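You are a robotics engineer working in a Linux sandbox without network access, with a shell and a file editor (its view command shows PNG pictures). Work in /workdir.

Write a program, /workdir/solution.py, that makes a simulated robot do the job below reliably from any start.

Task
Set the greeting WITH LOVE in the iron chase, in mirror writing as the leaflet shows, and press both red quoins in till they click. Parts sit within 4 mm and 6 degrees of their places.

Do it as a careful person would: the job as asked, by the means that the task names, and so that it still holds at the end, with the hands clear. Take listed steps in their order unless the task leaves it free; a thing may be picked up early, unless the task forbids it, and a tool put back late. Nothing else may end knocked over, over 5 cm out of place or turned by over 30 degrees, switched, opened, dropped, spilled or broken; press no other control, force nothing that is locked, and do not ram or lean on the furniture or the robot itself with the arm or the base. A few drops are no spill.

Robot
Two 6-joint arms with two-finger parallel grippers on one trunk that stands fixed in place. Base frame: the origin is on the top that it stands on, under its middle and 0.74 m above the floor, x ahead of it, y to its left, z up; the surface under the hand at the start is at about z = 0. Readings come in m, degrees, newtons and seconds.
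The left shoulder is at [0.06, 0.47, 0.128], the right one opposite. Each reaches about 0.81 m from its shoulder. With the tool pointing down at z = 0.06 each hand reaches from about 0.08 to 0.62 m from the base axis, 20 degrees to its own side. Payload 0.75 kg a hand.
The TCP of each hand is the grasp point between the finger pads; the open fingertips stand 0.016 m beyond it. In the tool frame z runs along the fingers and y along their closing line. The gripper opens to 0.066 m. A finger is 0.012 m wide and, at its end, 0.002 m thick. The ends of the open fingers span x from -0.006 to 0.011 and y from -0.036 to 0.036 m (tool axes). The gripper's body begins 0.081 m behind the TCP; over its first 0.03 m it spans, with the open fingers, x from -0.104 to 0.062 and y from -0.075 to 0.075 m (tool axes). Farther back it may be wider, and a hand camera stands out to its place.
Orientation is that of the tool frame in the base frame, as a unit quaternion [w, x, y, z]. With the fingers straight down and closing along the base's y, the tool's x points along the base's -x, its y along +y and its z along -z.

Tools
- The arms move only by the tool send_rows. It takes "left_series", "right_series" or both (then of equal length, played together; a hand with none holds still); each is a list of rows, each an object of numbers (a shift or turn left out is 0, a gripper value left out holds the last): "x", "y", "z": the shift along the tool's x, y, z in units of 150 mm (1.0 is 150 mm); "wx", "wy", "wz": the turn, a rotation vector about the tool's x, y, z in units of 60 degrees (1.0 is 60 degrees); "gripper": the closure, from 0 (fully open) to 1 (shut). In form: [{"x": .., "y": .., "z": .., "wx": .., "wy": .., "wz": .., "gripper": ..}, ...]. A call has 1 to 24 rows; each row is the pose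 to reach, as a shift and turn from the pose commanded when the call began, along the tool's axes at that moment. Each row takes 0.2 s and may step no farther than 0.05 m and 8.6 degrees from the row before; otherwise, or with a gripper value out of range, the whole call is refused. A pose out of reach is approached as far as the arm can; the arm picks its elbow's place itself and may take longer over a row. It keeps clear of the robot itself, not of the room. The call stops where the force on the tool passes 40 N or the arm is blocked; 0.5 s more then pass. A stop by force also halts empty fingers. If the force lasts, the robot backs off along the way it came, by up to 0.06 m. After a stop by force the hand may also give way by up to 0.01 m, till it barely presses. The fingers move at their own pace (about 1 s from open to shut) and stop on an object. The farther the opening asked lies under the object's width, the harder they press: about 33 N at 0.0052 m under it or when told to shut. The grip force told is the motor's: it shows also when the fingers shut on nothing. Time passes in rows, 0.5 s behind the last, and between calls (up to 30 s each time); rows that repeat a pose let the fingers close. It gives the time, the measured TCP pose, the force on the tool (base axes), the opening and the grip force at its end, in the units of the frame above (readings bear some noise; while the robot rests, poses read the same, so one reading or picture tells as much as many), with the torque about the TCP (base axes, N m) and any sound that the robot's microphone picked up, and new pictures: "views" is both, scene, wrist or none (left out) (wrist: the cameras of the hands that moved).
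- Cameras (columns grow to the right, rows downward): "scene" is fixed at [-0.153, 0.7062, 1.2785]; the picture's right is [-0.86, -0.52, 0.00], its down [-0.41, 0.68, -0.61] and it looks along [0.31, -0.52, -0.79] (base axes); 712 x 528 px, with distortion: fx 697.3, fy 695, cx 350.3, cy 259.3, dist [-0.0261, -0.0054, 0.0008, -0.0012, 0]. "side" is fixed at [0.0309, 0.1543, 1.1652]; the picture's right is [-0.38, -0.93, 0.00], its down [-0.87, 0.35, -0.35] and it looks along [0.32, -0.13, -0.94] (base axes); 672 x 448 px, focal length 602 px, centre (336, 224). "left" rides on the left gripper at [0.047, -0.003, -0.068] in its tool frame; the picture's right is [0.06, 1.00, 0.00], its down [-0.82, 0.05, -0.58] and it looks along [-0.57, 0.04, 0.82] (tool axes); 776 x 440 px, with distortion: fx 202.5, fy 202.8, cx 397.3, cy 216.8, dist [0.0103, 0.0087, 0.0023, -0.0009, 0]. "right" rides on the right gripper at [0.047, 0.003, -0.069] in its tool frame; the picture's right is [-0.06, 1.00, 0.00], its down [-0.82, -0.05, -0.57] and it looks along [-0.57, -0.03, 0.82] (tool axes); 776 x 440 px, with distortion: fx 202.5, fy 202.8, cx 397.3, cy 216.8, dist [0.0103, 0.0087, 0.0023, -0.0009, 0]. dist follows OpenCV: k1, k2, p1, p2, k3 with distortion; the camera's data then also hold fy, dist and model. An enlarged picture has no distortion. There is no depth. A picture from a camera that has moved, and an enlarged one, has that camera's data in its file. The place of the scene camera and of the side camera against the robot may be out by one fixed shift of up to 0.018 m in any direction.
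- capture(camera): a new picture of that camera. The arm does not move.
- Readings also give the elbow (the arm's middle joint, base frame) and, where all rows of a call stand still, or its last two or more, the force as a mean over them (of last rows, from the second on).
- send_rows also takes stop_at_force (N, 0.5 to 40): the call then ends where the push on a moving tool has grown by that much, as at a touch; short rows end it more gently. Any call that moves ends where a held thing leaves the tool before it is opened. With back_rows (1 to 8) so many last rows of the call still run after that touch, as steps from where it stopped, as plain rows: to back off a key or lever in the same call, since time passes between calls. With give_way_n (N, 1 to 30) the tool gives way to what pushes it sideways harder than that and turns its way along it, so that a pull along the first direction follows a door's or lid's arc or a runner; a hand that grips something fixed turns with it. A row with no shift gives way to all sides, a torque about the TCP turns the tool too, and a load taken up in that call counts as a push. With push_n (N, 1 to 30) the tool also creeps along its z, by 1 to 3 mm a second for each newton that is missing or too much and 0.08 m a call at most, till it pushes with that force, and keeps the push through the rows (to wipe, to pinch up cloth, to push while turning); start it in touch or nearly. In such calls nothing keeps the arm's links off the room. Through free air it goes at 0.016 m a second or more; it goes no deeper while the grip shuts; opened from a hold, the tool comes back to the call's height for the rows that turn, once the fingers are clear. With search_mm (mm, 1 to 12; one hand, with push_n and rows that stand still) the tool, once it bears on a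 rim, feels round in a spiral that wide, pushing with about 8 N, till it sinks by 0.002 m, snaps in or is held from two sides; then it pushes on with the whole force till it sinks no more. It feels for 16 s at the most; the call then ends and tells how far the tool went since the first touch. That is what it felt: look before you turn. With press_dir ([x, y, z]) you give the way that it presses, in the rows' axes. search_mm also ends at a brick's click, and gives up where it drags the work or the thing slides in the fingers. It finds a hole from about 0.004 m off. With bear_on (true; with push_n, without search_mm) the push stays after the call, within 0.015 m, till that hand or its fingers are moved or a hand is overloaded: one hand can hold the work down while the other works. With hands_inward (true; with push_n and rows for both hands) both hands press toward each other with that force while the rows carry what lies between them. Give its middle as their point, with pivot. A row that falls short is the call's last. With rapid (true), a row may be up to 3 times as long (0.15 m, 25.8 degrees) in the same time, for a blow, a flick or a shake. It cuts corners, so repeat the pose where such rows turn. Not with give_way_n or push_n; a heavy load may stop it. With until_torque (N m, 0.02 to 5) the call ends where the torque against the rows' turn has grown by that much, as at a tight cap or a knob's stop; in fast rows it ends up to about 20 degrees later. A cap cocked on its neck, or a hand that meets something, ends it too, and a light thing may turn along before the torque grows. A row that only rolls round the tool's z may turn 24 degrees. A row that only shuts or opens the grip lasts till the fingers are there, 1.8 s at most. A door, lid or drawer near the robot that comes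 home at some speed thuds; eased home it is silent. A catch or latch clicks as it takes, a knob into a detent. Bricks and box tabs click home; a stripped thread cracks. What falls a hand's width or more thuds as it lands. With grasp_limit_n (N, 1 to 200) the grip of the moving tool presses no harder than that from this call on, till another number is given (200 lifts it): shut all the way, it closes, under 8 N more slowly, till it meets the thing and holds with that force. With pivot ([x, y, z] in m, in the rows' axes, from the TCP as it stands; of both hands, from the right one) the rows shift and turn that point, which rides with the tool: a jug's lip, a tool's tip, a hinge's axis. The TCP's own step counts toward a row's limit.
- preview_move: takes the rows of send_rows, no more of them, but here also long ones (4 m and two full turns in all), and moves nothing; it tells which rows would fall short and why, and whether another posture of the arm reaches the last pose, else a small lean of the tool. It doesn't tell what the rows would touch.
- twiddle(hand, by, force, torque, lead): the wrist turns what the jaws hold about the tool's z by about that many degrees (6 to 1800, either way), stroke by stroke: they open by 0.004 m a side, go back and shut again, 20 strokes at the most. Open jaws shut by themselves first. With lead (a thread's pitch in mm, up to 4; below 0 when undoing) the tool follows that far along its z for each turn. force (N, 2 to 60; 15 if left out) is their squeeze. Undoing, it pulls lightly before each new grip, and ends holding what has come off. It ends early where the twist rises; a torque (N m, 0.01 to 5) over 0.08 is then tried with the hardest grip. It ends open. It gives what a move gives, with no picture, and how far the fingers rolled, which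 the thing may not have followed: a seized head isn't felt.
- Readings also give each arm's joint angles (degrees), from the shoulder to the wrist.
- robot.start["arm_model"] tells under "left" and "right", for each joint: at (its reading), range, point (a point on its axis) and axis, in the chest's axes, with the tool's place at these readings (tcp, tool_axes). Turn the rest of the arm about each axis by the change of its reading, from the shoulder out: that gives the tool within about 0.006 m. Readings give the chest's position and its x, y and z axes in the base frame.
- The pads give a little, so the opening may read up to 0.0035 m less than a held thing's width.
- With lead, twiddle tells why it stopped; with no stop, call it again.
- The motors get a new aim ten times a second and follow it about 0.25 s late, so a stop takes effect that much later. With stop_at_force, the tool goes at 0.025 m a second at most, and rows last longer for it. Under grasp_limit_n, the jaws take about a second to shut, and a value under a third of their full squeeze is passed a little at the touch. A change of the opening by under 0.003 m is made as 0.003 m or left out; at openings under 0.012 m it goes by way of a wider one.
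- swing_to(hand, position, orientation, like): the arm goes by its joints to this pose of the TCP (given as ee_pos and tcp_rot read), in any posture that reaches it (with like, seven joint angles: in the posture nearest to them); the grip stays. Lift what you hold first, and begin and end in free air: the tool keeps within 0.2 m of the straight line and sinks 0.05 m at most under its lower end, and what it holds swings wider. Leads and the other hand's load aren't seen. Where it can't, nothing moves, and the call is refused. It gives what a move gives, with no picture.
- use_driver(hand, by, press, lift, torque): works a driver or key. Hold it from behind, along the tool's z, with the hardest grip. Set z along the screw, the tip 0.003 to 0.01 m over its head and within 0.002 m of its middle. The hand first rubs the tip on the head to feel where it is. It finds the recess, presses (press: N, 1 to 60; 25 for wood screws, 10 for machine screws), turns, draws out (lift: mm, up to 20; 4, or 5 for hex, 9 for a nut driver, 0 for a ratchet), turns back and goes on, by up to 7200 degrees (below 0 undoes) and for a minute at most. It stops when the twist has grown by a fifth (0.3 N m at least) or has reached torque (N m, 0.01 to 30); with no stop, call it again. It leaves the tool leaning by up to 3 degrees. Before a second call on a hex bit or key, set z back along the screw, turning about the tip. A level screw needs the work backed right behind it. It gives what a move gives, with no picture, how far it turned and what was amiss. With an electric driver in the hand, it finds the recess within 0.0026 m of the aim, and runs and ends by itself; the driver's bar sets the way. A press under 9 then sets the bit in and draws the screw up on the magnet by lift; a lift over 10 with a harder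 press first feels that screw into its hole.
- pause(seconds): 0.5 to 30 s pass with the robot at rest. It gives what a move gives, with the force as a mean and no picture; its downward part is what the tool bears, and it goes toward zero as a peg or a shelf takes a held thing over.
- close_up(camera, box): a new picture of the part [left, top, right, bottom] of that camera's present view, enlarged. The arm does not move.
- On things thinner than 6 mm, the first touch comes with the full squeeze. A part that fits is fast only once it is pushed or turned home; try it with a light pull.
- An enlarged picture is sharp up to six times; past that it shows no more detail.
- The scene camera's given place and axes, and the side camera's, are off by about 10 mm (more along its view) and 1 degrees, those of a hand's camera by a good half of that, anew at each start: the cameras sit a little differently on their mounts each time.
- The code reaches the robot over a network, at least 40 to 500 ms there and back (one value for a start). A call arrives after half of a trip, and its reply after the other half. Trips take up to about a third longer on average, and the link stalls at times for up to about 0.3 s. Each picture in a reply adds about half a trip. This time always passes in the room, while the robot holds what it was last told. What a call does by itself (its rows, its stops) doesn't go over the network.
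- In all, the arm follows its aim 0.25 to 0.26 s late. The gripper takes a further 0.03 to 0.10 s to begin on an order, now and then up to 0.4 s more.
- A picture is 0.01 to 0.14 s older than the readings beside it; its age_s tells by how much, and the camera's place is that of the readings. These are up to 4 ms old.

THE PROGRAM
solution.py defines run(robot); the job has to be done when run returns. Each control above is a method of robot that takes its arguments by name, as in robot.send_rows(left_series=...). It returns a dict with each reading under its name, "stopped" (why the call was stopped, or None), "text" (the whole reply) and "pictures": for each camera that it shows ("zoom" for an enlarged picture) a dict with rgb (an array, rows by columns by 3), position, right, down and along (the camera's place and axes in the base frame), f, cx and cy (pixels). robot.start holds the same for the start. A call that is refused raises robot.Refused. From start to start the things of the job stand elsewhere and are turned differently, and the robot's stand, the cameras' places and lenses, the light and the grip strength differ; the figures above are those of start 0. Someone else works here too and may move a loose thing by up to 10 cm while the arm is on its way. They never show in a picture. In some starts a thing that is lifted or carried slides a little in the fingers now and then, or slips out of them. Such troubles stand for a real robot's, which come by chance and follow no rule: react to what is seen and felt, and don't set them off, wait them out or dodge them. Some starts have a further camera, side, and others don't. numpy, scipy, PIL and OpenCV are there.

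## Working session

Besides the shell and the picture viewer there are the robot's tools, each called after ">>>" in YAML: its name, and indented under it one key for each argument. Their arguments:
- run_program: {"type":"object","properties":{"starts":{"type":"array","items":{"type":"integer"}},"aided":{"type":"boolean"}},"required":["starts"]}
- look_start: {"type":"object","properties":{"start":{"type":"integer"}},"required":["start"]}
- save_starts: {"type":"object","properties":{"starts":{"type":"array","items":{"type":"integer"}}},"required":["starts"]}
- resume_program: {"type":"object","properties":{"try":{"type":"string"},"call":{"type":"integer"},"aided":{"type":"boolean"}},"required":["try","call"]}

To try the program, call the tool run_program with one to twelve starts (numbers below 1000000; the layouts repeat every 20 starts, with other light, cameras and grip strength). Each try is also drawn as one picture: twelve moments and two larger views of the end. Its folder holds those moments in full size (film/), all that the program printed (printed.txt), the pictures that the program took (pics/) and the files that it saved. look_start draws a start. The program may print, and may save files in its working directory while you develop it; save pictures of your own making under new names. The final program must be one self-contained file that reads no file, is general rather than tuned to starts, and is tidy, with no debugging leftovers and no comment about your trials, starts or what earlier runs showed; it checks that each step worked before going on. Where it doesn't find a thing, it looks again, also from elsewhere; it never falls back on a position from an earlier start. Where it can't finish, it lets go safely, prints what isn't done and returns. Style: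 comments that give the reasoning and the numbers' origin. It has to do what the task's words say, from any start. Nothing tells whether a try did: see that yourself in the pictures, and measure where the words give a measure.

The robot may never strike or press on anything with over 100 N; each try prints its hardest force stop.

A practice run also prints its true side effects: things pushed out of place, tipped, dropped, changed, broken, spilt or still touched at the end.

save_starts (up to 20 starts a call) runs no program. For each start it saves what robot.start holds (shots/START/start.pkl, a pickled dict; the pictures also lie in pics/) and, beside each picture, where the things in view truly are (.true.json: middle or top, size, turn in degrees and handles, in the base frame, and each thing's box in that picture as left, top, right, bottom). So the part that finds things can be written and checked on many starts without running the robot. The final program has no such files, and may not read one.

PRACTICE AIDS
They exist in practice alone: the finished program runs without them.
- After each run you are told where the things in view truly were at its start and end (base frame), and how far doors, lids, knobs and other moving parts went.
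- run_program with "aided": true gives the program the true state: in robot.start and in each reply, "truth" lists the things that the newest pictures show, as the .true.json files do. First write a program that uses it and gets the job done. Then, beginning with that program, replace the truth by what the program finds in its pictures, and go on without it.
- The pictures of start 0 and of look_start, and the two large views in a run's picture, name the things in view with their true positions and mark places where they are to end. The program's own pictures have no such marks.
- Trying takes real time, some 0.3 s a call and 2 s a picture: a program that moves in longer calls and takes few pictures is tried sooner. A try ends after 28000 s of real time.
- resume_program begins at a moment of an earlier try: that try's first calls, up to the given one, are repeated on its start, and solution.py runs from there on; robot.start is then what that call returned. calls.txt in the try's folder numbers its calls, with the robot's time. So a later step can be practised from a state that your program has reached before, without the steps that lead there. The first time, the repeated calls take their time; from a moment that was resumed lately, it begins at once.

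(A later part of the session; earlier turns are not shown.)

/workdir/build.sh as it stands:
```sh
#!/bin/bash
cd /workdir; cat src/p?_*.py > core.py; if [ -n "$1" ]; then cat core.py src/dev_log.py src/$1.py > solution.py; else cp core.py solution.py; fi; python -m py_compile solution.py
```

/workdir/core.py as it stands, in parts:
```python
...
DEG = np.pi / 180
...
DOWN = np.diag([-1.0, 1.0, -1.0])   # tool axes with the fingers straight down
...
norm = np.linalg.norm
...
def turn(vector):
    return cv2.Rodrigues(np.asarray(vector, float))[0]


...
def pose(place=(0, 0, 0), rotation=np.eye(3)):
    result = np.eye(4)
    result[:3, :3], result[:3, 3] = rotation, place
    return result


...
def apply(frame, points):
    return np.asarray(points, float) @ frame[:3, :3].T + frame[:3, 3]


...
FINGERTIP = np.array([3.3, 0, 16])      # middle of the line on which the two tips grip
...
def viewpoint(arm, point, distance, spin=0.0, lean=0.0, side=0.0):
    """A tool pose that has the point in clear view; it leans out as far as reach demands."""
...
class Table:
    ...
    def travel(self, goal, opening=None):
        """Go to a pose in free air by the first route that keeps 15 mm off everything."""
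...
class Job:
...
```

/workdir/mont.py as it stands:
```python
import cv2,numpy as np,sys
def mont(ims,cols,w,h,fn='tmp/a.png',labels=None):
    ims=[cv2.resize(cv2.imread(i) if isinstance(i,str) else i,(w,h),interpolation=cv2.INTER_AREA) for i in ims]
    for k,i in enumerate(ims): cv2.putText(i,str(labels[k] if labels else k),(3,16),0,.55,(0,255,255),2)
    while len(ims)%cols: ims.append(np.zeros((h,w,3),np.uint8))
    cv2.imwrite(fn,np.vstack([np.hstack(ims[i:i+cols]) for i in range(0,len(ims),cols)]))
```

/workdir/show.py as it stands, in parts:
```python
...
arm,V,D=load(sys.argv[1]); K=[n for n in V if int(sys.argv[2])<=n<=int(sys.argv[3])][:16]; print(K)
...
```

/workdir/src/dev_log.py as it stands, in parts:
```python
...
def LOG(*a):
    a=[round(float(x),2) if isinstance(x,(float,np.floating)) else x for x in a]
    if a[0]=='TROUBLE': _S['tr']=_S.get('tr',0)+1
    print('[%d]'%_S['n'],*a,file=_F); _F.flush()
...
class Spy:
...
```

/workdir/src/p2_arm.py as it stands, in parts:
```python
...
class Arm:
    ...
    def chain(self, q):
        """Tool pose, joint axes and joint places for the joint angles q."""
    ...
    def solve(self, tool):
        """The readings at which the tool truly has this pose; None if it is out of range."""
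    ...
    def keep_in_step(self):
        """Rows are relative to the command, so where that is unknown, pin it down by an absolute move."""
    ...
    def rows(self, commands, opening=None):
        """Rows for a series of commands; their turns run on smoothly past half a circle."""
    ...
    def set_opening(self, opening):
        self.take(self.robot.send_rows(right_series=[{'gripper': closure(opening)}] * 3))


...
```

>>> run_program:
  starts: [0,7,4]
  aided: true

```text
start 0: the program ran to its end; ended at 1249 s after 903 calls; force stops 0; side effects: none; picture: runs/020_start0/film.png
truly, at the start (base frame, m): iron chase middle [0.326, -0.251, 0.017], turned -4.0 degrees; wooden spacing bar middle [0.485, -0.217, 0.023], turned -90.0 degrees; letter o block middle [0.211, -0.111, 0.021], turned 20.0 degrees; letter t block middle [0.506, 0.03, 0.021], turned 148.0 degrees; heart block middle [0.407, -0.069, 0.021], turned 27.0 degrees; letter w block middle [0.357, -0.148, 0.021], turned -167.0 degrees; letter e block middle [0.386, 0.074, 0.018], turned -57.0 degrees; letter v block middle [0.194, -0.427, 0.019], turned 52.0 degrees; letter h block middle [0.145, -0.323, 0.012], turned -39.0 degrees; letter l block middle [0.178, -0.211, 0.012], turned -88.0 degrees; hexagon block middle [0.263, -0.451, 0.021], turned -75.0 degrees; letter i block middle [0.411, -0.159, 0.021], turned 96.0 degrees; red spring quoin middle [0.523, -0.381, 0.019], turned 44.0 degrees; red spring quoin middle [0.555, -0.465, 0.019], turned -123.0 degrees; brown spacer strip middle [0.455, 0.387, 0.021], turned -90.0 degrees; teal back cover middle [0.35, 0.387, 0.037], turned -90.0 degrees
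truly, at the end (base frame, m): iron chase middle [0.327, -0.251, 0.017], turned -4.0 degrees; wooden spacing bar middle [0.327, -0.251, 0.022], turned -4.0 degrees; letter o block middle [0.34, -0.281, 0.028], turned -4.0 degrees; letter t block middle [0.345, -0.223, 0.028], turned -4.0 degrees; heart block middle [0.397, -0.285, 0.028], turned -4.0 degrees; letter w block middle [0.396, -0.226, 0.028], turned -4.0 degrees; letter e block middle [0.275, -0.276, 0.028], turned -4.0 degrees; letter v block middle [0.305, -0.279, 0.028], turned -4.0 degrees; letter h block middle [0.315, -0.221, 0.028], turned 176.0 degrees; letter l block middle [0.37, -0.283, 0.028], turned -4.0 degrees; hexagon block middle [0.283, -0.218, 0.028], turned -4.0 degrees; letter i block middle [0.368, -0.224, 0.028], turned -4.0 degrees; red spring quoin middle [0.249, -0.275, 0.026], turned 175.0 degrees; red spring quoin middle [0.253, -0.216, 0.026], turned 176.0 degrees; letter f block middle [0.345, -0.377, 0.021], turned -88.0 degrees; brown spacer strip middle [0.455, 0.387, 0.021], turned -90.0 degrees
DONE 903 troubles 3

start 7: the program ran to its end; ended at 1161 s after 1435 calls; force stops 0; side effects: none; picture: runs/020_start7/film.png
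truly, at the start (base frame, m): iron chase middle [0.35, -0.217, 0.017], turned -90.0 degrees; wooden spacing bar middle [0.485, -0.217, 0.023], turned -90.0 degrees; letter o block middle [0.393, -0.049, 0.021], turned 122.0 degrees; letter t block middle [0.441, -0.189, 0.021], turned 91.0 degrees; heart block middle [0.212, 0.018, 0.021], turned -90.0 degrees; letter w block middle [0.215, -0.221, 0.021], turned -47.0 degrees; letter e block middle [0.497, 0.044, 0.021], turned -162.0 degrees; letter v block middle [0.21, -0.124, 0.021], turned -176.0 degrees; letter h block middle [0.243, -0.477, 0.021], turned 153.0 degrees; letter l block middle [0.237, -0.279, 0.021], turned 170.0 degrees; hexagon block middle [0.348, -0.464, 0.021], turned -97.0 degrees; letter i block middle [0.499, -0.354, 0.021], turned 81.0 degrees; red spring quoin middle [0.247, -0.354, 0.019], turned -38.0 degrees; red spring quoin middle [0.172, -0.408, 0.011], turned -28.0 degrees; letter k block middle [0.27, 0.018, 0.021], turned -85.0 degrees; letter f block middle [0.344, -0.377, 0.021], turned -88.0 degrees
truly, at the end (base frame, m): iron chase middle [0.35, -0.217, 0.017], turned -90.0 degrees; wooden spacing bar middle [0.35, -0.218, 0.022], turned -90.0 degrees; letter o block middle [0.321, -0.232, 0.028], turned 90.0 degrees; letter t block middle [0.379, -0.234, 0.028], turned -90.0 degrees; heart block middle [0.321, -0.289, 0.028], turned -90.0 degrees; letter w block middle [0.379, -0.284, 0.028], turned -90.0 degrees; letter e block middle [0.32, -0.168, 0.028], turned -90.0 degrees; letter v block middle [0.321, -0.198, 0.028], turned -90.0 degrees; letter h block middle [0.379, -0.204, 0.028], turned 90.0 degrees; letter l block middle [0.321, -0.262, 0.028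], turned -90.0 degrees; hexagon block middle [0.379, -0.171, 0.028], turned -90.0 degrees; letter i block middle [0.379, -0.256, 0.028], turned 90.0 degrees; red spring quoin middle [0.379, -0.142, 0.026], turned -89.0 degrees; red spring quoin middle [0.172, -0.408, 0.011], turned -28.0 degrees; teal back cover middle [0.35, 0.387, 0.037], turned -90.0 degrees; blue album page middle [0.341, 0.582, 0.023], turned -90.0 degrees
Traceback (most recent call last):
  File "solution.py", line 1879, in run
    job.work(); print('DONE', _S['n'], 'troubles', _S.get('tr',0))
    ~~~~~~~~^^
  File "solution.py", line 1828, in work
    raise Trouble('no headway')
<run_path>.Trouble: no headway

start 4: the program ran to its end; ended at 2299 s after 1486 calls; force stops 0; side effects: none; picture: runs/020_start4/film.png
truly, at the start (base frame, m): iron chase middle [0.35, -0.217, 0.017], turned -90.0 degrees; wooden spacing bar middle [0.485, -0.217, 0.023], turned -90.0 degrees; letter o block middle [0.146, -0.178, 0.012], turned -111.0 degrees; letter t block middle [0.498, 0.064, 0.021], turned 59.0 degrees; heart block middle [0.395, 0.028, 0.021], turned -174.0 degrees; letter w block middle [0.241, -0.234, 0.021], turned -163.0 degrees; letter e block middle [0.419, -0.066, 0.021], turned -77.0 degrees; letter v block middle [0.205, -0.092, 0.021], turned 136.0 degrees; letter h block middle [0.183, -0.428, 0.016], turned 8.0 degrees; letter l block middle [0.216, -0.331, 0.021], turned 56.0 degrees; hexagon block middle [0.279, -0.439, 0.021], turned 45.0 degrees; letter i block middle [0.434, -0.354, 0.021], turned -157.0 degrees; red spring quoin middle [0.478, -0.395, 0.019], turned -163.0 degrees; red spring quoin middle [0.187, -0.477, 0.015], turned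 82.0 degrees; brown spacer strip middle [0.455, 0.387, 0.021], turned -90.0 degrees; teal back cover middle [0.35, 0.387, 0.037], turned -90.0 degrees
truly, at the end (base frame, m): iron chase middle [0.35, -0.217, 0.017], turned -90.0 degrees; wooden spacing bar middle [0.35, -0.217, 0.022], turned -90.0 degrees; letter o block middle [0.146, -0.178, 0.012], turned -111.0 degrees; letter t block middle [0.498, 0.064, 0.021], turned 59.0 degrees; heart block middle [0.395, 0.028, 0.021], turned -174.0 degrees; letter w block middle [0.23, -0.265, 0.021], turned 107.0 degrees; letter e block middle [0.419, -0.066, 0.021], turned -77.0 degrees; letter v block middle [0.205, -0.092, 0.021], turned 136.0 degrees; letter h block middle [0.183, -0.428, 0.016], turned 8.0 degrees; letter l block middle [0.216, -0.331, 0.021], turned 56.0 degrees; hexagon block middle [0.279, -0.439, 0.021], turned 45.0 degrees; letter i block middle [0.434, -0.354, 0.021], turned -157.0 degrees; red spring quoin middle [0.478, -0.395, 0.019], turned -163.0 degrees; red spring quoin middle [0.187, -0.477, 0.015], turned 82.0 degrees; letter n block middle [0.492, -0.057, 0.021], turned -95.0 degrees; brown spacer strip middle [0.455, 0.387, 0.021], turned -90.0 degrees
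Traceback (most recent call last):
  File "solution.py", line 1879, in run
    job.work(); print('DONE', _S['n'], 'troubles', _S.get('tr',0))
    ~~~~~~~~^^
  File "solution.py", line 1828, in work
    raise Trouble('no headway')
<run_path>.Trouble: no headway
```

```bash
cd /workdir && for s in 0 7 4; do echo == $s; grep -n -E "TROUBLE|TEXT" runs/020_start$s/log.txt | cut -c1-260; done; echo; grep -v -E "preview|truth|tour" runs/020_start4/log.txt | cut -c1-200 | head -120
```

```text
== 0
17:[83] TROUBLE the fingers did not get round it
34:[136] TROUBLE it does not lie in its place
185:[620] TROUBLE it is no longer as it was seen
257:[832]    TEXT send_rows None [0.2482, -0.2097, 0.0548] [2.7, 3.2, 10.7] 0.0 ['heard: snap']
273:[878]    TEXT send_rows None [0.2453, -0.269, 0.0543] [1.1, 3.2, 11.0] 0.0 ['heard: snap']
== 7
172:[497]    TEXT send_rows None [0.3819, -0.1469, 0.0509] [-3.3, -4.1, 10.1] 0.0 ['heard: snap']
224:[561] TROUBLE no way to take hold of it
275:[626] TROUBLE no way to take hold of it
339:[729] TROUBLE no way to take hold of it
391:[795] TROUBLE no way to take hold of it
444:[862] TROUBLE no way to take hold of it
508:[965] TROUBLE no way to take hold of it
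559:[1030] TROUBLE no way to take hold of it
611:[1096] TROUBLE no way to take hold of it
676:[1200] TROUBLE no way to take hold of it
727:[1265] TROUBLE no way to take hold of it
778:[1330] TROUBLE no way to take hold of it
844:[1435] TROUBLE no way to take hold of it
== 4
30:[125]    TEXT send_rows stopped in row 18 (right hand): the held thing left the tool; the commanded pose is now the measured one [0.2872, -0.2545, 0.1031] [-0.7, 0.5, -0.2] 0.0 ['stopped in row 18 (right hand): the held thing left the tool; the commanded po
31:[125] TROUBLE the arm stopped: stopped in row 18 (right hand): the held thing left the tool; the commanded pose is now the measured one
34:[248] TROUBLE it is not found
36:[391] TROUBLE it is not found
37:[502] TROUBLE it is not found
38:[613] TROUBLE it is not found
40:[756] TROUBLE it is not found
41:[867] TROUBLE it is not found
42:[978] TROUBLE it is not found
44:[1121] TROUBLE it is not found
45:[1232] TROUBLE it is not found
46:[1343] TROUBLE it is not found
48:[1486] TROUBLE it is not found

[69] explored [('L', 0.95), ('H', 0.96), ('V', 0.95), ('O', 0.98), ('W', 0.96), ('heart', 0.95), ('K', 0.97), ('T', 0.96), ('E', 0.99), ('N', 0.95), ('bar', 0.93), ('I', 0.96), ('hexagon', 0.94), ('F'
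[74] inspect bar [ 485.  -215.    20.5] False 0.93 0
[74] bar fit 0.92 0.88
[78] take bar (0, 0, 0) 38.0 0.81 [ 0.21 -1.5   0.51  0.15 -0.02 -0.2 ]
[83] down [ 0.11  0.98 -0.7 ] [-4.2, -3.0, -1.3]
[84] gripped 22.9 24.0 [ 0.13 -0.98 -0.7  -0.05 -0.23 -0.26]
[90] chase [ 0.07 -0.35  0.28  0.19 -0.07  0.12]
[91] held 0.93 [-0.   -0.16 -2.68  0.07  0.31  0.07]
[97] in [ 0.59  0.13 -0.74  0.14 -0.19  0.1 ] [2.6, 0.0, -2.2]
[105] bar fit 0.96 0.78
[105] bar [ 0.72 -0.2   1.16 -0.18  0.05  0.06]
[109] inspect W [ 243.74 -234.41   21.06] True 0.98 1
[114] take W (0, 0, 0) 48.0 0.95 [ 0.26 -0.14  0.08 -1.05 -0.93 -0.01]
[119] down [-0.49 -0.05  0.74] [0.5, 1.6, -0.6]
[120] gripped 32.9 34.0 [-0.54  0.02  0.75 -0.13  0.23 -0.08]
[125]    TEXT send_rows stopped in row 18 (right hand): the held thing left the tool; the commanded pose is now the measured one [0.2872, -0.2545, 0.1031] [-0.7, 0.5, -0.2] 0.0 ['stopped in row 18 (ri
[125] TROUBLE the arm stopped: stopped in row 18 (right hand): the held thing left the tool; the commanded pose is now the measured one
[135] inspect W [ 290.44 -255.29   20.48] False 0.98 3
[140] inspect W [ 290.44 -255.29   20.48] False 0.98 3
[248] TROUBLE it is not found
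[284] seated bar 0.74 [ 0.65 -0.2   1.16 -0.14  0.05  0.07]
[391] TROUBLE it is not found
[502] TROUBLE it is not found
[613] TROUBLE it is not found
[649] seated bar 0.79 [ 0.68 -0.18  1.13 -0.09  0.05  0.07]
[756] TROUBLE it is not found
[867] TROUBLE it is not found
[978] TROUBLE it is not found
[1014] seated bar 0.77 [ 0.73 -0.14  1.   -0.04  0.06  0.09]
[1121] TROUBLE it is not found
[1232] TROUBLE it is not found
[1343] TROUBLE it is not found
[1379] seated bar 0.7 [ 0.79 -0.11  0.91  0.01  0.06  0.11]
[1486] TROUBLE it is not found
[1486] Traceback (most recent call last):
  File "solution.py", line 1879, in run
    job.work(); print('DONE', _S['n'], 'troubles', _S.get('tr',0))
    ~~~~~~~~^^
  File "solution.py", line 1828, in work
    raise Trouble('no headway')
<run_path>.Trouble: no headway
```

```bash
cd /workdir && ls runs/020_start4 runs/020_start4/film; ls runs/020_start4/pics | head -80 | tr '\n' ' '; cat show.py off.py
```

```text
runs/020_start4:
calls.txt
data.pkl
film
film.png
log.txt
pics
printed.txt
solution.py

runs/020_start4/film:
00_0s.png
01_56s.png
02_131s.png
03_203s.png
04_318s.png
05_507s.png
06_783s.png
07_984s.png
08_1211s.png
09_1511s.png
10_1960s.png
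11_2299s.png
000_left.json 000_left.png 000_right.json 000_right.png 000_scene.json 000_scene.png 000_side.json 000_side.png 005_zoom.json 005_zoom.png 010_zoom.json 010_zoom.png 014_zoom.json 014_zoom.png 018_zoom.json 018_zoom.png 023_zoom.json 023_zoom.png 028_zoom.json 028_zoom.png 032_zoom.json 032_zoom.png 037_zoom.json 037_zoom.png 041_zoom.json 041_zoom.png 046_zoom.json 046_zoom.png 050_zoom.json 050_zoom.png 055_zoom.json 055_zoom.png 059_zoom.json 059_zoom.png 064_zoom.json 064_zoom.png 069_zoom.json 069_zoom.png 073_zoom.json 073_zoom.png 078_zoom.json 078_zoom.png 085_zoom.json 085_zoom.png 090_zoom.json 090_zoom.png 1000_zoom.json 1000_zoom.png 1004_zoom.json 1004_zoom.png 1008_zoom.json 1008_zoom.png 1013_zoom.json 1013_zoom.png 1017_zoom.json 1017_zoom.png 1021_zoom.json 1021_zoom.png 1028_zoom.json 1028_zoom.png 1035_zoom.json 1035_zoom.png 1039_zoom.json 1039_zoom.png 1043_zoom.json 1043_zoom.png 1047_zoom.json 1047_zoom.png 104_zoom.json 104_zoom.png 1051_zoom.json 1051_zoom.png 1055_zoom.json 1055_zoom.png 1059_zoom.json 1059_zoom.png 105_zoom.json 105_zoom.png 1063_zoom.json 1063_zoom.png from off import *
arm,V,D=load(sys.argv[1]); K=[n for n in V if int(sys.argv[2])<=n<=int(sys.argv[3])][:16]; print(K)
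c=3 if len(K)>4 else 2
mont([V[n].fn for n in K],c,1500//c,850//c,labels=K)
import pickle,glob,json,sys,time
from core import *
from mont import mont
np.set_printoptions(suppress=True,precision=2,linewidth=170)
U=np.r_[1,1,1,[DEG]*3]
class R: pass
def truth(s):
    T={}
    for f in glob.glob(f'shots/{s%20}/pics/*.true.json'):
        for th in json.load(open(f))['things']: T[(th['name'],tuple(th['centre']))]=th
    return list(T.values())
def loadrun(d):
    s=int(d.split('start')[-1]); D=pickle.load(open(d+'/data.pkl','rb')); r=R(); r.start=D.get('start') or pickle.load(open(f'shots/{s}/start.pkl','rb')); arm=Arm(r)
    fs=sorted(glob.glob(d+'/pics/*zoom.png')); V=[]
    for (tag,q,o,f,c),fn in zip(D['views'],fs):
        arm.q,arm.opening=q,o; v=View(arm,dict(rgb=cv2.imread(fn)[:,:,::-1].copy(),f=f,cx=c[0],cy=c[1])); v.tag=tag; v.fn=fn; V.append(v)
    return arm,V,D,truth(s)
def draw(v,shape,frame,im=None,col=(0,255,255)):
    im=v.rgb[:,:,::-1].copy() if im is None else im
    M=inv(v.camera())@frame; e=shape.edges; fc=(unit(inv(M)[:3,3]-e[:,:3])*e[:,6:9]).sum(1); e=e[(fc>e[:,12])&(fc<=e[:,13])]
    for p in v.pixels(apply(M,e[:,:3])):
        if np.abs(p).max()<3000: cv2.circle(im,tuple((p*16).astype(int)),14,col,-1,cv2.LINE_AA,4)
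    return im
WIN=(np.array([20,-680]),np.array([660,200]))
def matlevel(V):
    o=np.concatenate([(np.log(v.rgb[::4,::4]+4.)@WARM).ravel() for v in V]); return np.median(o[o<-.25])
def calib(arm,V,verbose=True):
    S=[v for v in V if v.tag=='survey']; m=arm.mat_tint=matlevel(S); G=[]
    for v in S:
        for sc,g in slab_guesses(v,CHASE,IRON_WARMTH,22,WIN): G.append((sc,v,g))
    G.sort(key=lambda e:-e[0]); res=[]
    for sc,v,g in G[:3]:
        for fl in (0,np.pi):
            f,sh,H=fit([v],CHASE,g@pose(rotation=turn(fl*Z)),(20,20,15,.08,.08,.15),(10,6,3,1.4,.8)); res.append((sh,sc,v,f,H))
    if verbose: print('mat',m,[(round(r[0],2),round(r[1],2)) for r in res])
    sh,sc,v,C,H=max(res,key=lambda r:r[0]); si=[(v.q,inv(v.camera())@C,H)]; ims=[]
    C=calibrate(arm,si,C)
    for v in V:
        if v.tag!='cal': continue
        f,sh,H=fit([v],CHASE,C,(15,15,10,.06,.06,.1),(16,10,6,3,1.4,.8,.5)); ims.append(draw(v,CHASE,f))
        if verbose: print(round(sh,2),twist_of(inv(C)@f)/U)
        if sh>.4: si.append((v.q,inv(v.camera())@f,H)); C=calibrate(arm,si,C)
    return C,m,si,ims

import core
def load(n):
    d=glob.glob(f'runs/{int(n):03d}_*')[0] if str(n).isdigit() else n
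    D=pickle.load(open(d+'/data.pkl','rb')); r=R(); r.start=D['start']; arm=Arm(r); arm.errors=D['errors']; arm.mat_tint=D['tint']
    fs=sorted(glob.glob(d+'/pics/*zoom.png'),key=lambda f:int(f.split('/')[-1].split('_')[0])); V={}
    for (n,q,o,f,c),fn in zip(D['views'],fs[-len(D['views']):]):
        arm.q,arm.opening=q,o; v=View(arm,dict(rgb=cv2.imread(fn)[:,:,::-1].copy(),f=f,cx=c[0],cy=c[1])); v.fn=fn; V[n]=v
    return arm,V,D
```

View /workdir/runs/020_start4/film.png

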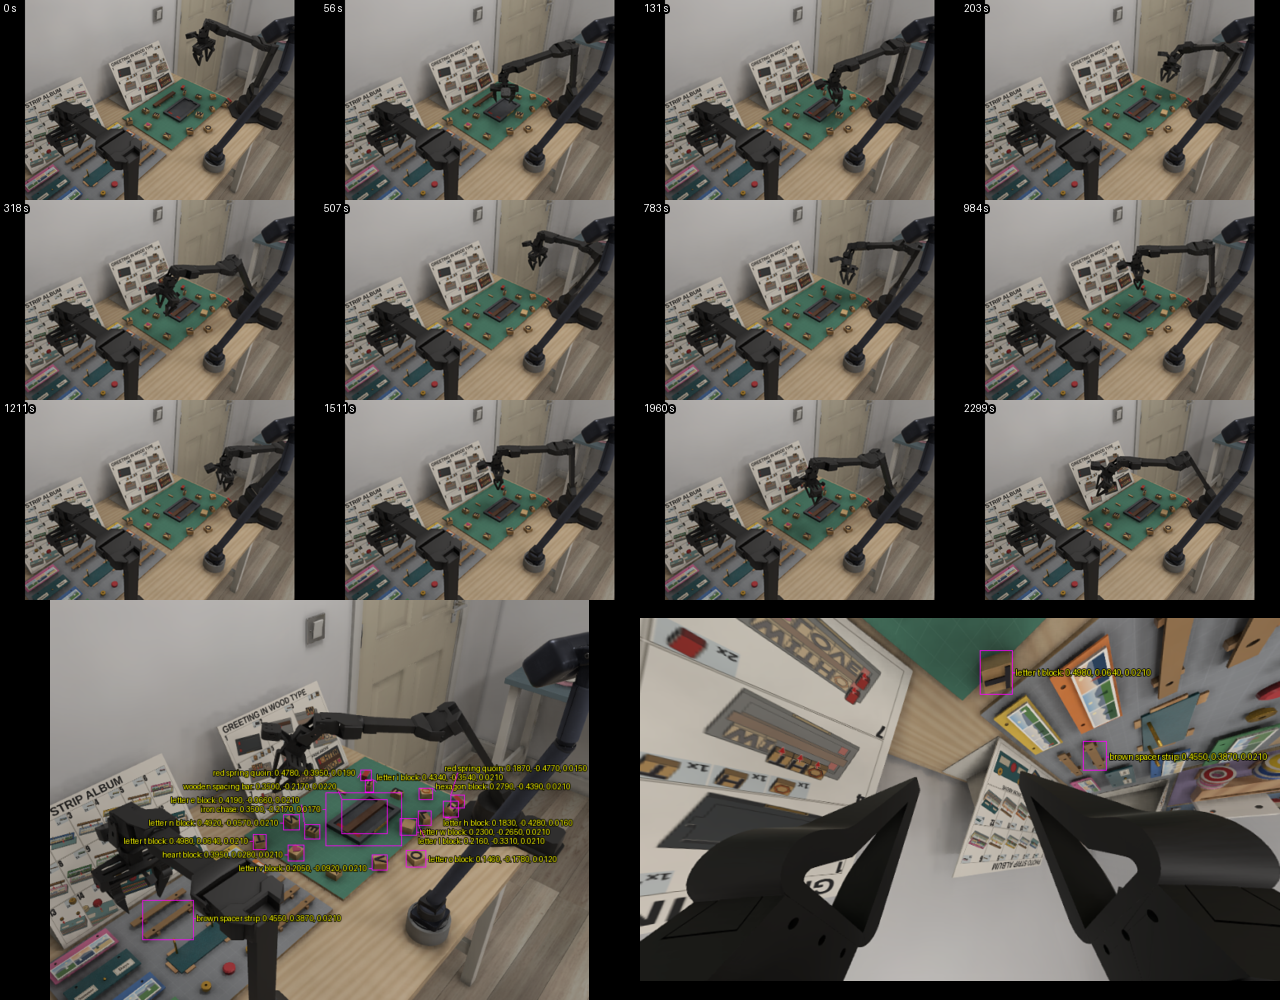

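```bash
cd /workdir && sed -n 173,226p runs/020_start7/log.txt | cut -c1-200; echo; sed -n 10,40p runs/020_start0/log.txt | cut -c1-220;  sed -n 178,192p runs/020_start0/log.txt | cut -c1-220
```

```text
[497] press 14 [-76.    28.91  26.13] [-3.3, -4.1, 10.1]
[504] inspect quoin [ 175.55 -404.55   11.  ] True 0.74 90
[513]    preview (row 16: the arm would meet the robot's body; short by 0.026 m and 0.0 degrees; no clear p
[514]    preview (row 16: the arm would meet the robot's body; short by 0.012 m and 0.0 degrees; no clear p
[515]    preview (row 16: the arm would meet the robot's body; short by 0.016 m and 0.0 degrees; no clear p
[516]    preview (row 16: the arm would meet the robot's body; short by 0.014 m and 0.0 degrees; no clear p
[517]    preview (row 17: the arm would meet the robot's body; short by 0.024 m and 0.0 degrees; no clear p
[518]    preview (row 17: the arm would meet the robot's body; short by 0.046 m and 0.0 degrees; no clear p
[519]    preview (row 17: the arm would meet the robot's body; short by 0.046 m and 0.0 degrees; no clear p
[520]    preview (row 16: the arm would meet the robot's body; short by 0.028 m and 0.0 degrees; no clear p
[521]    preview (row 17: the arm would meet the robot's body; short by 0.035 m and 0.0 degrees; no clear p
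[522]    preview (row 17: the arm would meet the robot's body; short by 0.024 m and 0.0 degrees; no clear p
[523]    preview (row 16: the arm would meet the robot's body; short by 0.017 m and 0.0 degrees; no clear p
[524]    preview (row 16: the arm would meet the robot's body; short by 0.014 m and 0.0 degrees; no clear p
[525]    preview (row 16: the arm would meet the robot's body; short by 0.026 m and 0.0 degrees; no clear p
[526]    preview (row 17: the arm would meet the robot's body; short by 0.024 m and 0.0 degrees; no clear p
[527]    preview (row 17: the arm would meet the robot's body; short by 0.035 m and 0.0 degrees; no clear p
[528]    preview (row 17: the arm would meet the robot's body; short by 0.034 m and 0.0 degrees; no clear p
[529]    preview (row 16: the arm would meet the robot's body; short by 0.017 m and 0.0 degrees; no clear p
[530]    preview (row 16: the arm would meet the robot's body; short by 0.012 m and 0.0 degrees; no clear p
[531]    preview (row 17: the arm would meet the robot's body; short by 0.024 m and 0.0 degrees; no clear p
[532]    preview (row 16: the arm would meet the robot's body; short by 0.012 m and 0.0 degrees; no clear p
[533]    preview (row 17: the arm would meet the robot's body; short by 0.046 m and 0.0 degrees; no clear p
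[534]    preview (row 16: the arm would meet the robot's body; short by 0.016 m and 0.0 degrees; no clear p
[535]    preview (row 16: the arm would meet the robot's body; short by 0.028 m and 0.0 degrees; no clear p
[536]    preview (row 16: the arm would meet the robot's body; short by 0.026 m and 0.0 degrees; no clear p
[537]    preview (row 17: the arm would meet the robot's body; short by 0.035 m and 0.0 degrees; no clear p
[538]    preview (row 17: the arm would meet the robot's body; short by 0.046 m and 0.0 degrees; no clear p
[539]    preview (row 17: the arm would meet the robot's body; short by 0.046 m and 0.0 degrees; no clear p
[540]    preview (row 17: the arm would meet the robot's body; short by 0.034 m and 0.0 degrees; no clear p
[541]    preview (row 17: the arm would meet the robot's body; short by 0.034 m and 0.0 degrees; no clear p
[542]    preview (row 16: the arm would meet the robot's body; short by 0.014 m and 0.0 degrees; no clear p
[543]    preview (row 17: the arm would meet the robot's body; short by 0.024 m and 0.0 degrees; no clear p
[544]    preview (row 17: the arm would meet the robot's body; short by 0.024 m and 0.0 degrees; no clear p
[545]    preview (row 17: the arm would meet the robot's body; short by 0.046 m and 0.0 degrees; no clear p
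[546]    preview (row 16: the arm would meet the robot's body; short by 0.014 m and 0.0 degrees; no clear p
[547]    preview (row 16: the arm would meet the robot's body; short by 0.018 m and 0.0 degrees; no clear p
[548]    preview (row 17: the arm would meet the robot's body; short by 0.046 m and 0.0 degrees; no clear p
[549]    preview (row 16: the arm would meet the robot's body; short by 0.03 m and 0.0 degrees; no clear po
[550]    preview (row 17: the arm would meet the robot's body; short by 0.024 m and 0.0 degrees; no clear p
[551]    preview (row 16: the arm would meet the robot's body; short by 0.017 m and 0.0 degrees; no clear p
[552]    preview (row 16: the arm would meet the robot's body; short by 0.014 m and 0.0 degrees; no clear p
[553]    preview (row 17: the arm would meet the robot's body; short by 0.035 m and 0.0 degrees; no clear p
[554]    preview (row 17: the arm would meet the robot's body; short by 0.035 m and 0.0 degrees; no clear p
[555]    preview (row 16: the arm would meet the robot's body; short by 0.03 m and 0.0 degrees; no clear po
[556]    preview (row 16: the arm would meet the robot's body; short by 0.028 m and 0.0 degrees; no clear p
[557]    preview (row 16: the arm would meet the robot's body; short by 0.018 m and 0.0 degrees; no clear p
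[558]    preview (row 17: the arm would meet the robot's body; short by 0.046 m and 0.0 degrees; no clear p
[559]    preview (row 17: the arm would meet the robot's body; short by 0.024 m and 0.0 degrees; no clear p
[560]    preview (row 16: the arm would meet the robot's body; short by 0.014 m and 0.0 degrees; no clear p
[561]    preview (row 16: the arm would meet the robot's body; short by 0.018 m and 0.0 degrees; no clear p
[561] TROUBLE no way to take hold of it
[569] inspect quoin [ 177.03 -403.77   11.  ] True 0.73 90
[578]    preview (row 16: the arm would meet the robot's body; short by 0.026 m and 0.0 degrees; no clear p

[69] tour 0.91 0.95
[69] explored [('V', 0.94), ('H', 0.96), ('L', 0.97), ('O', 0.98), ('I', 0.97), ('W', 0.97), ('heart', 0.98), ('K', 0.98), ('T', 0.94), ('N', 0.95), ('bar', 0.86), ('quoin', 0.95), ('quoin', 0.94), ('hexagon', 0.95), ('F
[74] inspect bar [ 488.  -239.    20.5] False 0.86 0
[74] bar fit 0.92 0.76
[78] take bar (0, 0, 0) 38.0 0.82 [ 0.11 -0.25  0.74  0.01 -0.01 -0.23]
[78]    truth in chase [156.24  45.01  14.  ] yaw -86.0 tilt 0 mine [156.25  45.39  15.18] 94 0 chase [0.326, -0.251, 0.017] -4.0
[83] down [ 1.18  2.05 -2.59] [-7.9, -3.7, -0.7]
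[83] TROUBLE the fingers did not get round it
[93] inspect bar [ 486.99 -237.76   24.18] False 0.92 0
[93] bar fit 0.94 0.72
[98] take bar (2, 0, 0) 38.0 0.88 [-0.01 -0.25 -0.34 -0.02  0.   -0.08]
[98]    truth in chase [156.24  45.01  14.  ] yaw -86.0 tilt 0 mine [156.8   45.27  15.14] 94 0 chase [0.326, -0.251, 0.017] -4.0
[103] down [ 0.17  0.1  -1.02] [5.2, 2.3, 0.5]
[104] gripped 22.7 24.0 [-0.18  0.12 -1.02  0.3   0.15 -0.21]
[110] chase [ 0.55 -0.39  0.72 -0.16  0.06 -0.14]
[111] held 0.97 [-5.    0.02 -0.32 -0.01  0.15 -0.07]
[111]    truth in chase [-1.28  3.92 48.  ] yaw 0.0 tilt 14 mine [-2.95  3.5  47.99] 0 14 chase [0.326, -0.251, 0.017] -4.0
[117] in [ 4.01 -1.89  3.65  0.29 -0.43  0.04] [-2.2, -2.6, 5.2]
[121] chase [-0.16  0.02 -0.03 -0.03  0.03 -0.  ]
[122] held 0.84 [ 5.    0.   -0.14  0.   -0.34  0.99]
[122]    truth in chase [ 2.85  2.2  52.  ] yaw 1.0 tilt 14 mine [-3.03  2.37 50.66] 0 14 chase [0.326, -0.251, 0.017] -4.0
[128] in [-0.02 -0.32 -1.37  0.03  0.36  0.2 ] [2.7, 4.3, -0.2]
[136] bar fit 0.8 0.5
[136] bar [-0.03 -0.8  -0.68  0.05  0.39  0.11]
[136] TROUBLE it does not lie in its place
[172] inspect bar [ 326.  -266.    20.5] False 0.96 0
[172] bar fit 0.8 0.75
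[172]    truth in chase [ 0.  0. 13.] yaw 0.0 tilt 0 mine [-0.13  0.38 13.34] 180 0 chase [0.326, -0.251, 0.017] -4.0
[176] inspect W [ 361.75 -162.     23.07] True 0.99 3
[181] take W (0, 0, 0) 48.0 0.95 [-0.13 -0.93 -0.09 -2.68 -0.71  0.1 ]
[181]    truth in chase [ 23.74 104.91  12.  ] yaw -163.0 tilt 0 mine [ 23.62 105.21  13.75] -163 0 chase [0.326, -0.251, 0.017] -4.0
[571]    truth in chase [-22.92 -30.67  59.  ] yaw 0.0 tilt 11 mine [-23.72 -30.93  58.84] 0 10 chase [0.327, -0.251, 0.017] -4.0
[577] in [-2.77  0.75  0.5  -0.33 -0.53  0.2 ] [-0.8, -1.7, 0.7]
[578] slid [-0.43  0.45 -0.   -0.01  0.02  0.28] [-8.8, -0.5, -3.0]
[583] seated V 0.97 [-1.32  0.8   1.22 -0.15 -0.61 -0.02]
[583]    truth in chase [-20.06 -28.47  19.  ] yaw 0.0 tilt 0 mine [-20.2  -28.8   19.72] 0 1 chase [0.327, -0.251, 0.017] -4.0
[587] inspect E [400.5   59.84  17.23] True 0.93 20
[620] take E (1, -45, 0) 41.0 0.63 [-1.03  0.27  0.08 -0.16 -0.03  0.02]
[620] TROUBLE it is no longer as it was seen
[628] inspect E [399.66  57.43  19.62] True 0.93 20
[662] take E (3, 45, 0) 41.0 0.93 [ 0.14  0.1  -0.07  0.   -0.29  0.07]
[662]    truth in chase [ 36.12 329.32   9.  ] yaw -54.0 tilt 20 mine [ 35.27 330.32  11.38] -54 20 chase [0.327, -0.251, 0.017] -4.0
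[667] down [ 1.2   2.17 -0.85] [-2.9, -6.7, 0.3]
[668] gripped 25.9 27.0 [-2.2  -0.23 -1.45  0.1   0.12  0.03]
[684] inspect E [ 351.65 -155.78   21.12] True 0.97 2
[689] take E (0, 0, 0) 48.0 0.92 [-0.33 -0.5  -0.16 -1.95  0.38  0.09]
```

```bash
cd /workdir && python show.py runs/020_start4 126 160
```

```text
[131, 135, 140, 145, 149, 154, 158]
```

View /workdir/tmp/a.png

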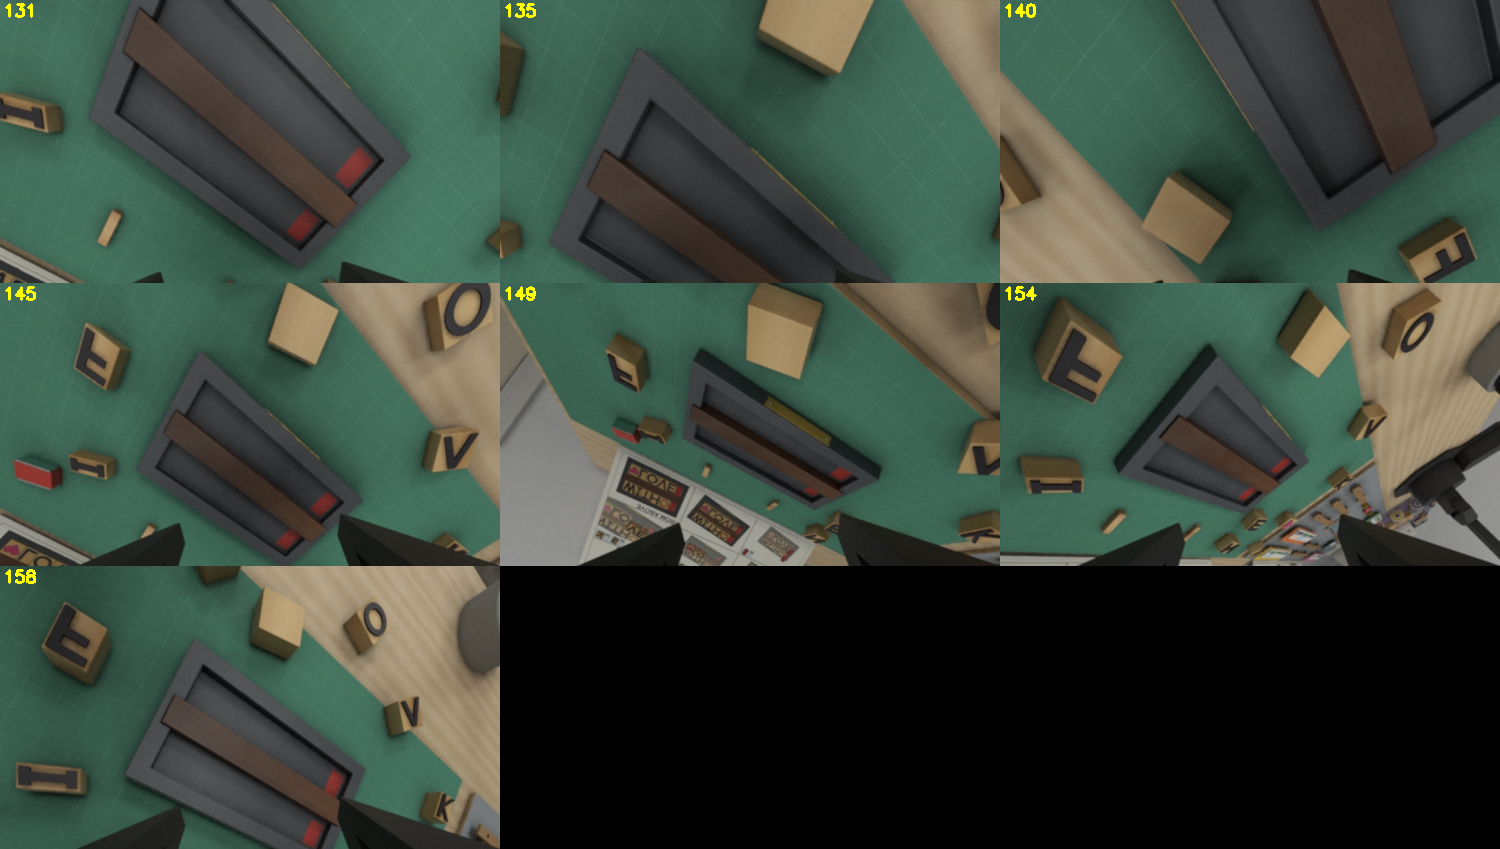

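```bash
cd /workdir && cat > src/dev_b.py <<'EOF'
import re
def run(robot):
    job=Job(Spy(robot)); arm,table=job.arm,job.table
    arm.keep_in_step()
    table.travel(viewpoint(arm,arm.foot+turn(29*DEG*Z)@(260,0,25),200),66)
    for lean in (0,15,30,45,60):
      for spin in (0,45,90,135,180,-90):
        out=[]
        for opening in (0,26,42):
          for z in (8,22):
            axes=turn(29*DEG*Z)@turn(lean*DEG*Y)@DOWN@turn(spin*DEG*Z)
            def T(r): return pose(arm.foot+turn(29*DEG*Z)@(r,0,z),axes)@pose(-FINGERTIP)
            qs=[arm.solve(T(r)) for r in (230,170,150,130,110,100)]
            n=sum(q is not None for q in qs)
            qs=[q for q in qs if q is not None]
            if not qs: out.append('none'); continue
            try:
                path=arm.path(qs); rows=arm.rows([arm.chain(q)[0] for q in path[::-(len(path)//24+1)][::-1]],opening)
                t=robot.preview_move(right_series=rows)['text']
            except Exception as e: out.append('err'); continue
            m=re.findall(r'short by ([0-9.]+) m',t)
            rl=norm((apply(arm.chain(qs[-1])[0],FINGERTIP)-arm.foot)[:2])
            out.append('%d%s'%(rl+(float(m[-1])*1000 if m else 0),'' if m else '*'))
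            if lean==0 and spin==0 and opening==0 and z==8: LOG(t)
        LOG(lean,spin,out)
    print('ok')
EOF
./build.sh dev_b; python show.py runs/020_start7 500 505
```

```text
[504]
```

>>> run_program:
  starts: [7]
  aided: true

```text
start 7: the program ran to its end; ended at 22 s after 153 calls; force stops 0; side effects: none; picture: runs/021_start7/film.png
truly, at the start (base frame, m): iron chase middle [0.35, -0.217, 0.017], turned -90.0 degrees; wooden spacing bar middle [0.485, -0.217, 0.023], turned -90.0 degrees; letter o block middle [0.393, -0.049, 0.021], turned 122.0 degrees; letter t block middle [0.441, -0.189, 0.021], turned 91.0 degrees; heart block middle [0.212, 0.018, 0.021], turned -90.0 degrees; letter w block middle [0.215, -0.221, 0.021], turned -47.0 degrees; letter e block middle [0.497, 0.044, 0.021], turned -162.0 degrees; letter v block middle [0.21, -0.124, 0.021], turned -176.0 degrees; letter h block middle [0.243, -0.477, 0.021], turned 153.0 degrees; letter l block middle [0.237, -0.279, 0.021], turned 170.0 degrees; hexagon block middle [0.348, -0.464, 0.021], turned -97.0 degrees; letter i block middle [0.499, -0.354, 0.021], turned 81.0 degrees; red spring quoin middle [0.247, -0.354, 0.019], turned -38.0 degrees; red spring quoin middle [0.172, -0.408, 0.011], turned -28.0 degrees; letter k block middle [0.27, 0.018, 0.021], turned -85.0 degrees; letter f block middle [0.344, -0.377, 0.021], turned -88.0 degrees
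truly, at the end (base frame, m): iron chase middle [0.35, -0.217, 0.017], turned -90.0 degrees; wooden spacing bar middle [0.485, -0.217, 0.023], turned -90.0 degrees; letter o block middle [0.393, -0.049, 0.021], turned 122.0 degrees; letter t block middle [0.441, -0.189, 0.021], turned 91.0 degrees; heart block middle [0.212, 0.018, 0.021], turned -90.0 degrees; letter w block middle [0.215, -0.221, 0.021], turned -47.0 degrees; letter e block middle [0.497, 0.044, 0.021], turned -162.0 degrees; letter v block middle [0.21, -0.124, 0.021], turned -176.0 degrees; letter h block middle [0.243, -0.477, 0.021], turned 153.0 degrees; letter l block middle [0.237, -0.279, 0.021], turned 170.0 degrees; hexagon block middle [0.348, -0.464, 0.021], turned -97.0 degrees; letter i block middle [0.499, -0.354, 0.021], turned 81.0 degrees; red spring quoin middle [0.247, -0.354, 0.019], turned -38.0 degrees; red spring quoin middle [0.172, -0.408, 0.011], turned -28.0 degrees; letter f block middle [0.344, -0.377, 0.021], turned -88.0 degrees; letter k block middle [0.27, 0.018, 0.021], turned -85.0 degrees
ok
```

```bash
cd /workdir && cat runs/021_start7/log.txt | cut -c1-1500
```

```text
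[3] right hand would fall short: row 11, 12 (row 11: the arm would meet the robot's body; short by 0.023 m and 0.0 degrees; no clear posture reaches the last pose from here)
[3] 0 0 ['123', '120', '123', '120', '123', '120']
[3] 0 45 ['120', '118', '120', '118', '120', '118']
[3] 0 90 ['108', '106', '108', '106', '108', '106']
[3] 0 135 ['109', '106', '109', '106', '109', '106']
[3] 0 180 ['none', 'none', 'none', 'none', 'none', 'none']
[3] 0 -90 ['108', '105', '108', '105', '108', '105']
[3] 15 0 ['105', '105', '105', '105', '105', '105']
[3] 15 45 ['120', '115', '120', '115', '120', '115']
[3] 15 90 ['110', '110', '110', '110', '110', '110']
[3] 15 135 ['128', '125', '128', '125', '128', '125']
[3] 15 180 ['none', 'none', 'none', 'none', 'none', 'none']
[3] 15 -90 ['110', '110', '110', '110', '110', '110']
[3] 30 0 ['107', '103', '107', '103', '107', '103']
[3] 30 45 ['105', '108', '105', '108', '105', '108']
[3] 30 90 ['117', '117', '117', '117', '117', '117']
[3] 30 135 ['111', '113', '111', '113', '111', '113']
[3] 30 180 ['none', 'none', 'none', 'none', 'none', 'none']
[3] 30 -90 ['116', '117', '116', '117', '116', '117']
[3] 45 0 ['99*', '110', '99*', '110', '99*', '110']
[3] 45 45 ['120', '104', '120', '104', '120', '104']
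[3] 45 90 ['111', '113', '111', '113', '111', '113']
[3] 45 135 ['105', '107', '105', '107', '105', '107']
[3] 45 180 ['none', 'none', 'none', 'none', 'none', 'none']
[3] 45 -90 ['111', '113', '111', '113', '111', '113']
[3] 60 0 ['99*', '108', '99*', '108', '99*', '108']
[3] 60 45 ['118', '119', '118', '119', '118', '119']
[3] 60 90 ['105', '105', '105', '105', '105', '105']
[3] 60 135 ['131', '133', '131', '133', '131', '133']
[3] 60 180 ['none', 'none', 'none', 'none', 'none', 'none']
[3] 60 -90 ['106', '105', '106', '105', '106', '105']
```

View /workdir/tmp/a.png

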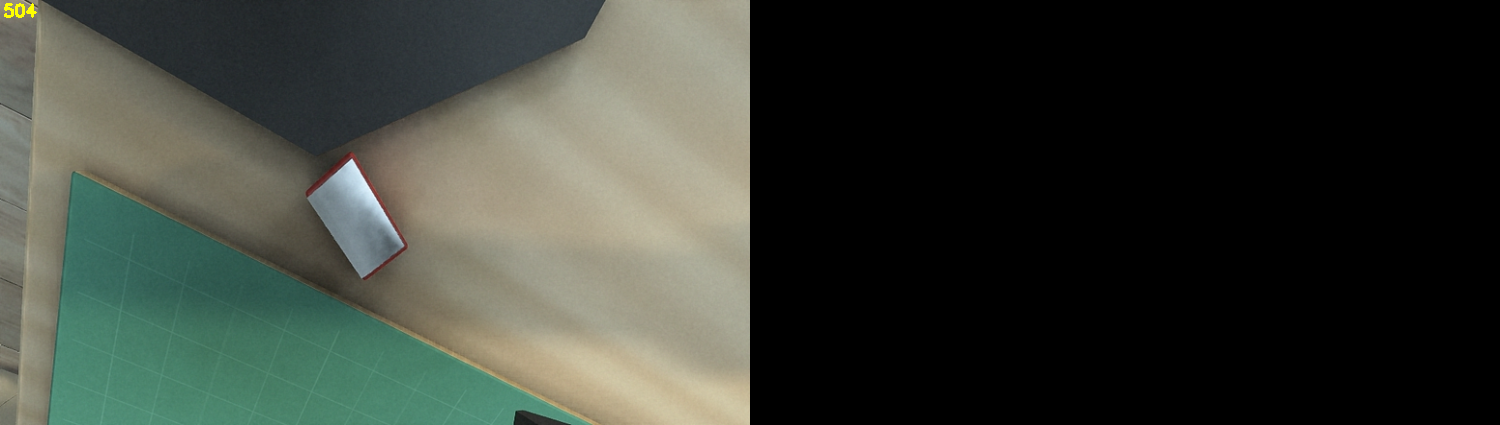

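```bash
cd /workdir && cat > src/dev_b.py <<'EOF'
import re
def run(robot):
    job=Job(Spy(robot)); arm,table=job.arm,job.table
    arm.keep_in_step()
    table.travel(viewpoint(arm,arm.foot+turn(29*DEG*Z)@(260,0,25),200),66)
    res={}
    for opening in (66,26,0):
      arm.set_opening(opening)
      for lean in (-15,0,15,30,45,60):
        for spin in (0,30,60,90,120,150,-60,-90):
          for z in (10,22):
            axes=turn(29*DEG*Z)@turn(lean*DEG*Y)@DOWN@turn(spin*DEG*Z)
            def T(r): return pose(arm.foot+turn(29*DEG*Z)@(r,0,z),axes)@pose(-FINGERTIP)
            qs=[arm.solve(T(r)) for r in [260,220]+list(range(175,99,-5))]
            qs=[q for q in qs if q is not None]
            o=res.setdefault((lean,spin),[])
            if len(qs)<4: o.append('none'); continue
            try:
                p0=arm.path(qs[:1]); path=p0[::-(len(p0)//5+1)][::-1]+qs[1:]
                rows=arm.rows([arm.chain(q)[0] for q in path],opening)
                t=robot.preview_move(right_series=rows)['text']
            except Exception as e: o.append('err'); continue
            m=re.search(r'\(row (\d+): (.*?); short by ([0-9.]+) m',t)
            k=int(m[1])-1 if m else -1
            rl=norm((apply(arm.chain(path[k])[0],FINGERTIP)-arm.foot)[:2])
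            o.append('%d+%d'%(rl,float(m[3])*1000) if m else '%d*'%rl)
    for k,v in res.items(): LOG(k,*v)
    print('ok')
EOF
./build.sh dev_b
```

```text
(no output)
```

>>> run_program:
  starts: [7]

```text
start 7: the program ran to its end; ended at 44 s after 294 calls; force stops 0; side effects: none; picture: runs/022_start7/film.png
truly, at the start (base frame, m): iron chase middle [0.35, -0.217, 0.017], turned -90.0 degrees; wooden spacing bar middle [0.485, -0.217, 0.023], turned -90.0 degrees; letter o block middle [0.393, -0.049, 0.021], turned 122.0 degrees; letter t block middle [0.441, -0.189, 0.021], turned 91.0 degrees; heart block middle [0.212, 0.018, 0.021], turned -90.0 degrees; letter w block middle [0.215, -0.221, 0.021], turned -47.0 degrees; letter e block middle [0.497, 0.044, 0.021], turned -162.0 degrees; letter v block middle [0.21, -0.124, 0.021], turned -176.0 degrees; letter h block middle [0.243, -0.477, 0.021], turned 153.0 degrees; letter l block middle [0.237, -0.279, 0.021], turned 170.0 degrees; hexagon block middle [0.348, -0.464, 0.021], turned -97.0 degrees; letter i block middle [0.499, -0.354, 0.021], turned 81.0 degrees; red spring quoin middle [0.247, -0.354, 0.019], turned -38.0 degrees; red spring quoin middle [0.172, -0.408, 0.011], turned -28.0 degrees; letter k block middle [0.27, 0.018, 0.021], turned -85.0 degrees; letter f block middle [0.344, -0.377, 0.021], turned -88.0 degrees
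truly, at the end (base frame, m): iron chase middle [0.35, -0.217, 0.017], turned -90.0 degrees; wooden spacing bar middle [0.485, -0.217, 0.023], turned -90.0 degrees; letter o block middle [0.393, -0.049, 0.021], turned 122.0 degrees; letter t block middle [0.441, -0.189, 0.021], turned 91.0 degrees; heart block middle [0.212, 0.018, 0.021], turned -90.0 degrees; letter w block middle [0.215, -0.221, 0.021], turned -47.0 degrees; letter e block middle [0.497, 0.044, 0.021], turned -162.0 degrees; letter v block middle [0.21, -0.124, 0.021], turned -176.0 degrees; letter h block middle [0.243, -0.477, 0.021], turned 153.0 degrees; letter l block middle [0.237, -0.279, 0.021], turned 170.0 degrees; hexagon block middle [0.348, -0.464, 0.021], turned -97.0 degrees; letter i block middle [0.499, -0.354, 0.021], turned 81.0 degrees; red spring quoin middle [0.247, -0.354, 0.019], turned -38.0 degrees; red spring quoin middle [0.172, -0.408, 0.011], turned -28.0 degrees; letter f block middle [0.344, -0.377, 0.021], turned -88.0 degrees; letter k block middle [0.27, 0.018, 0.021], turned -85.0 degrees
ok
```

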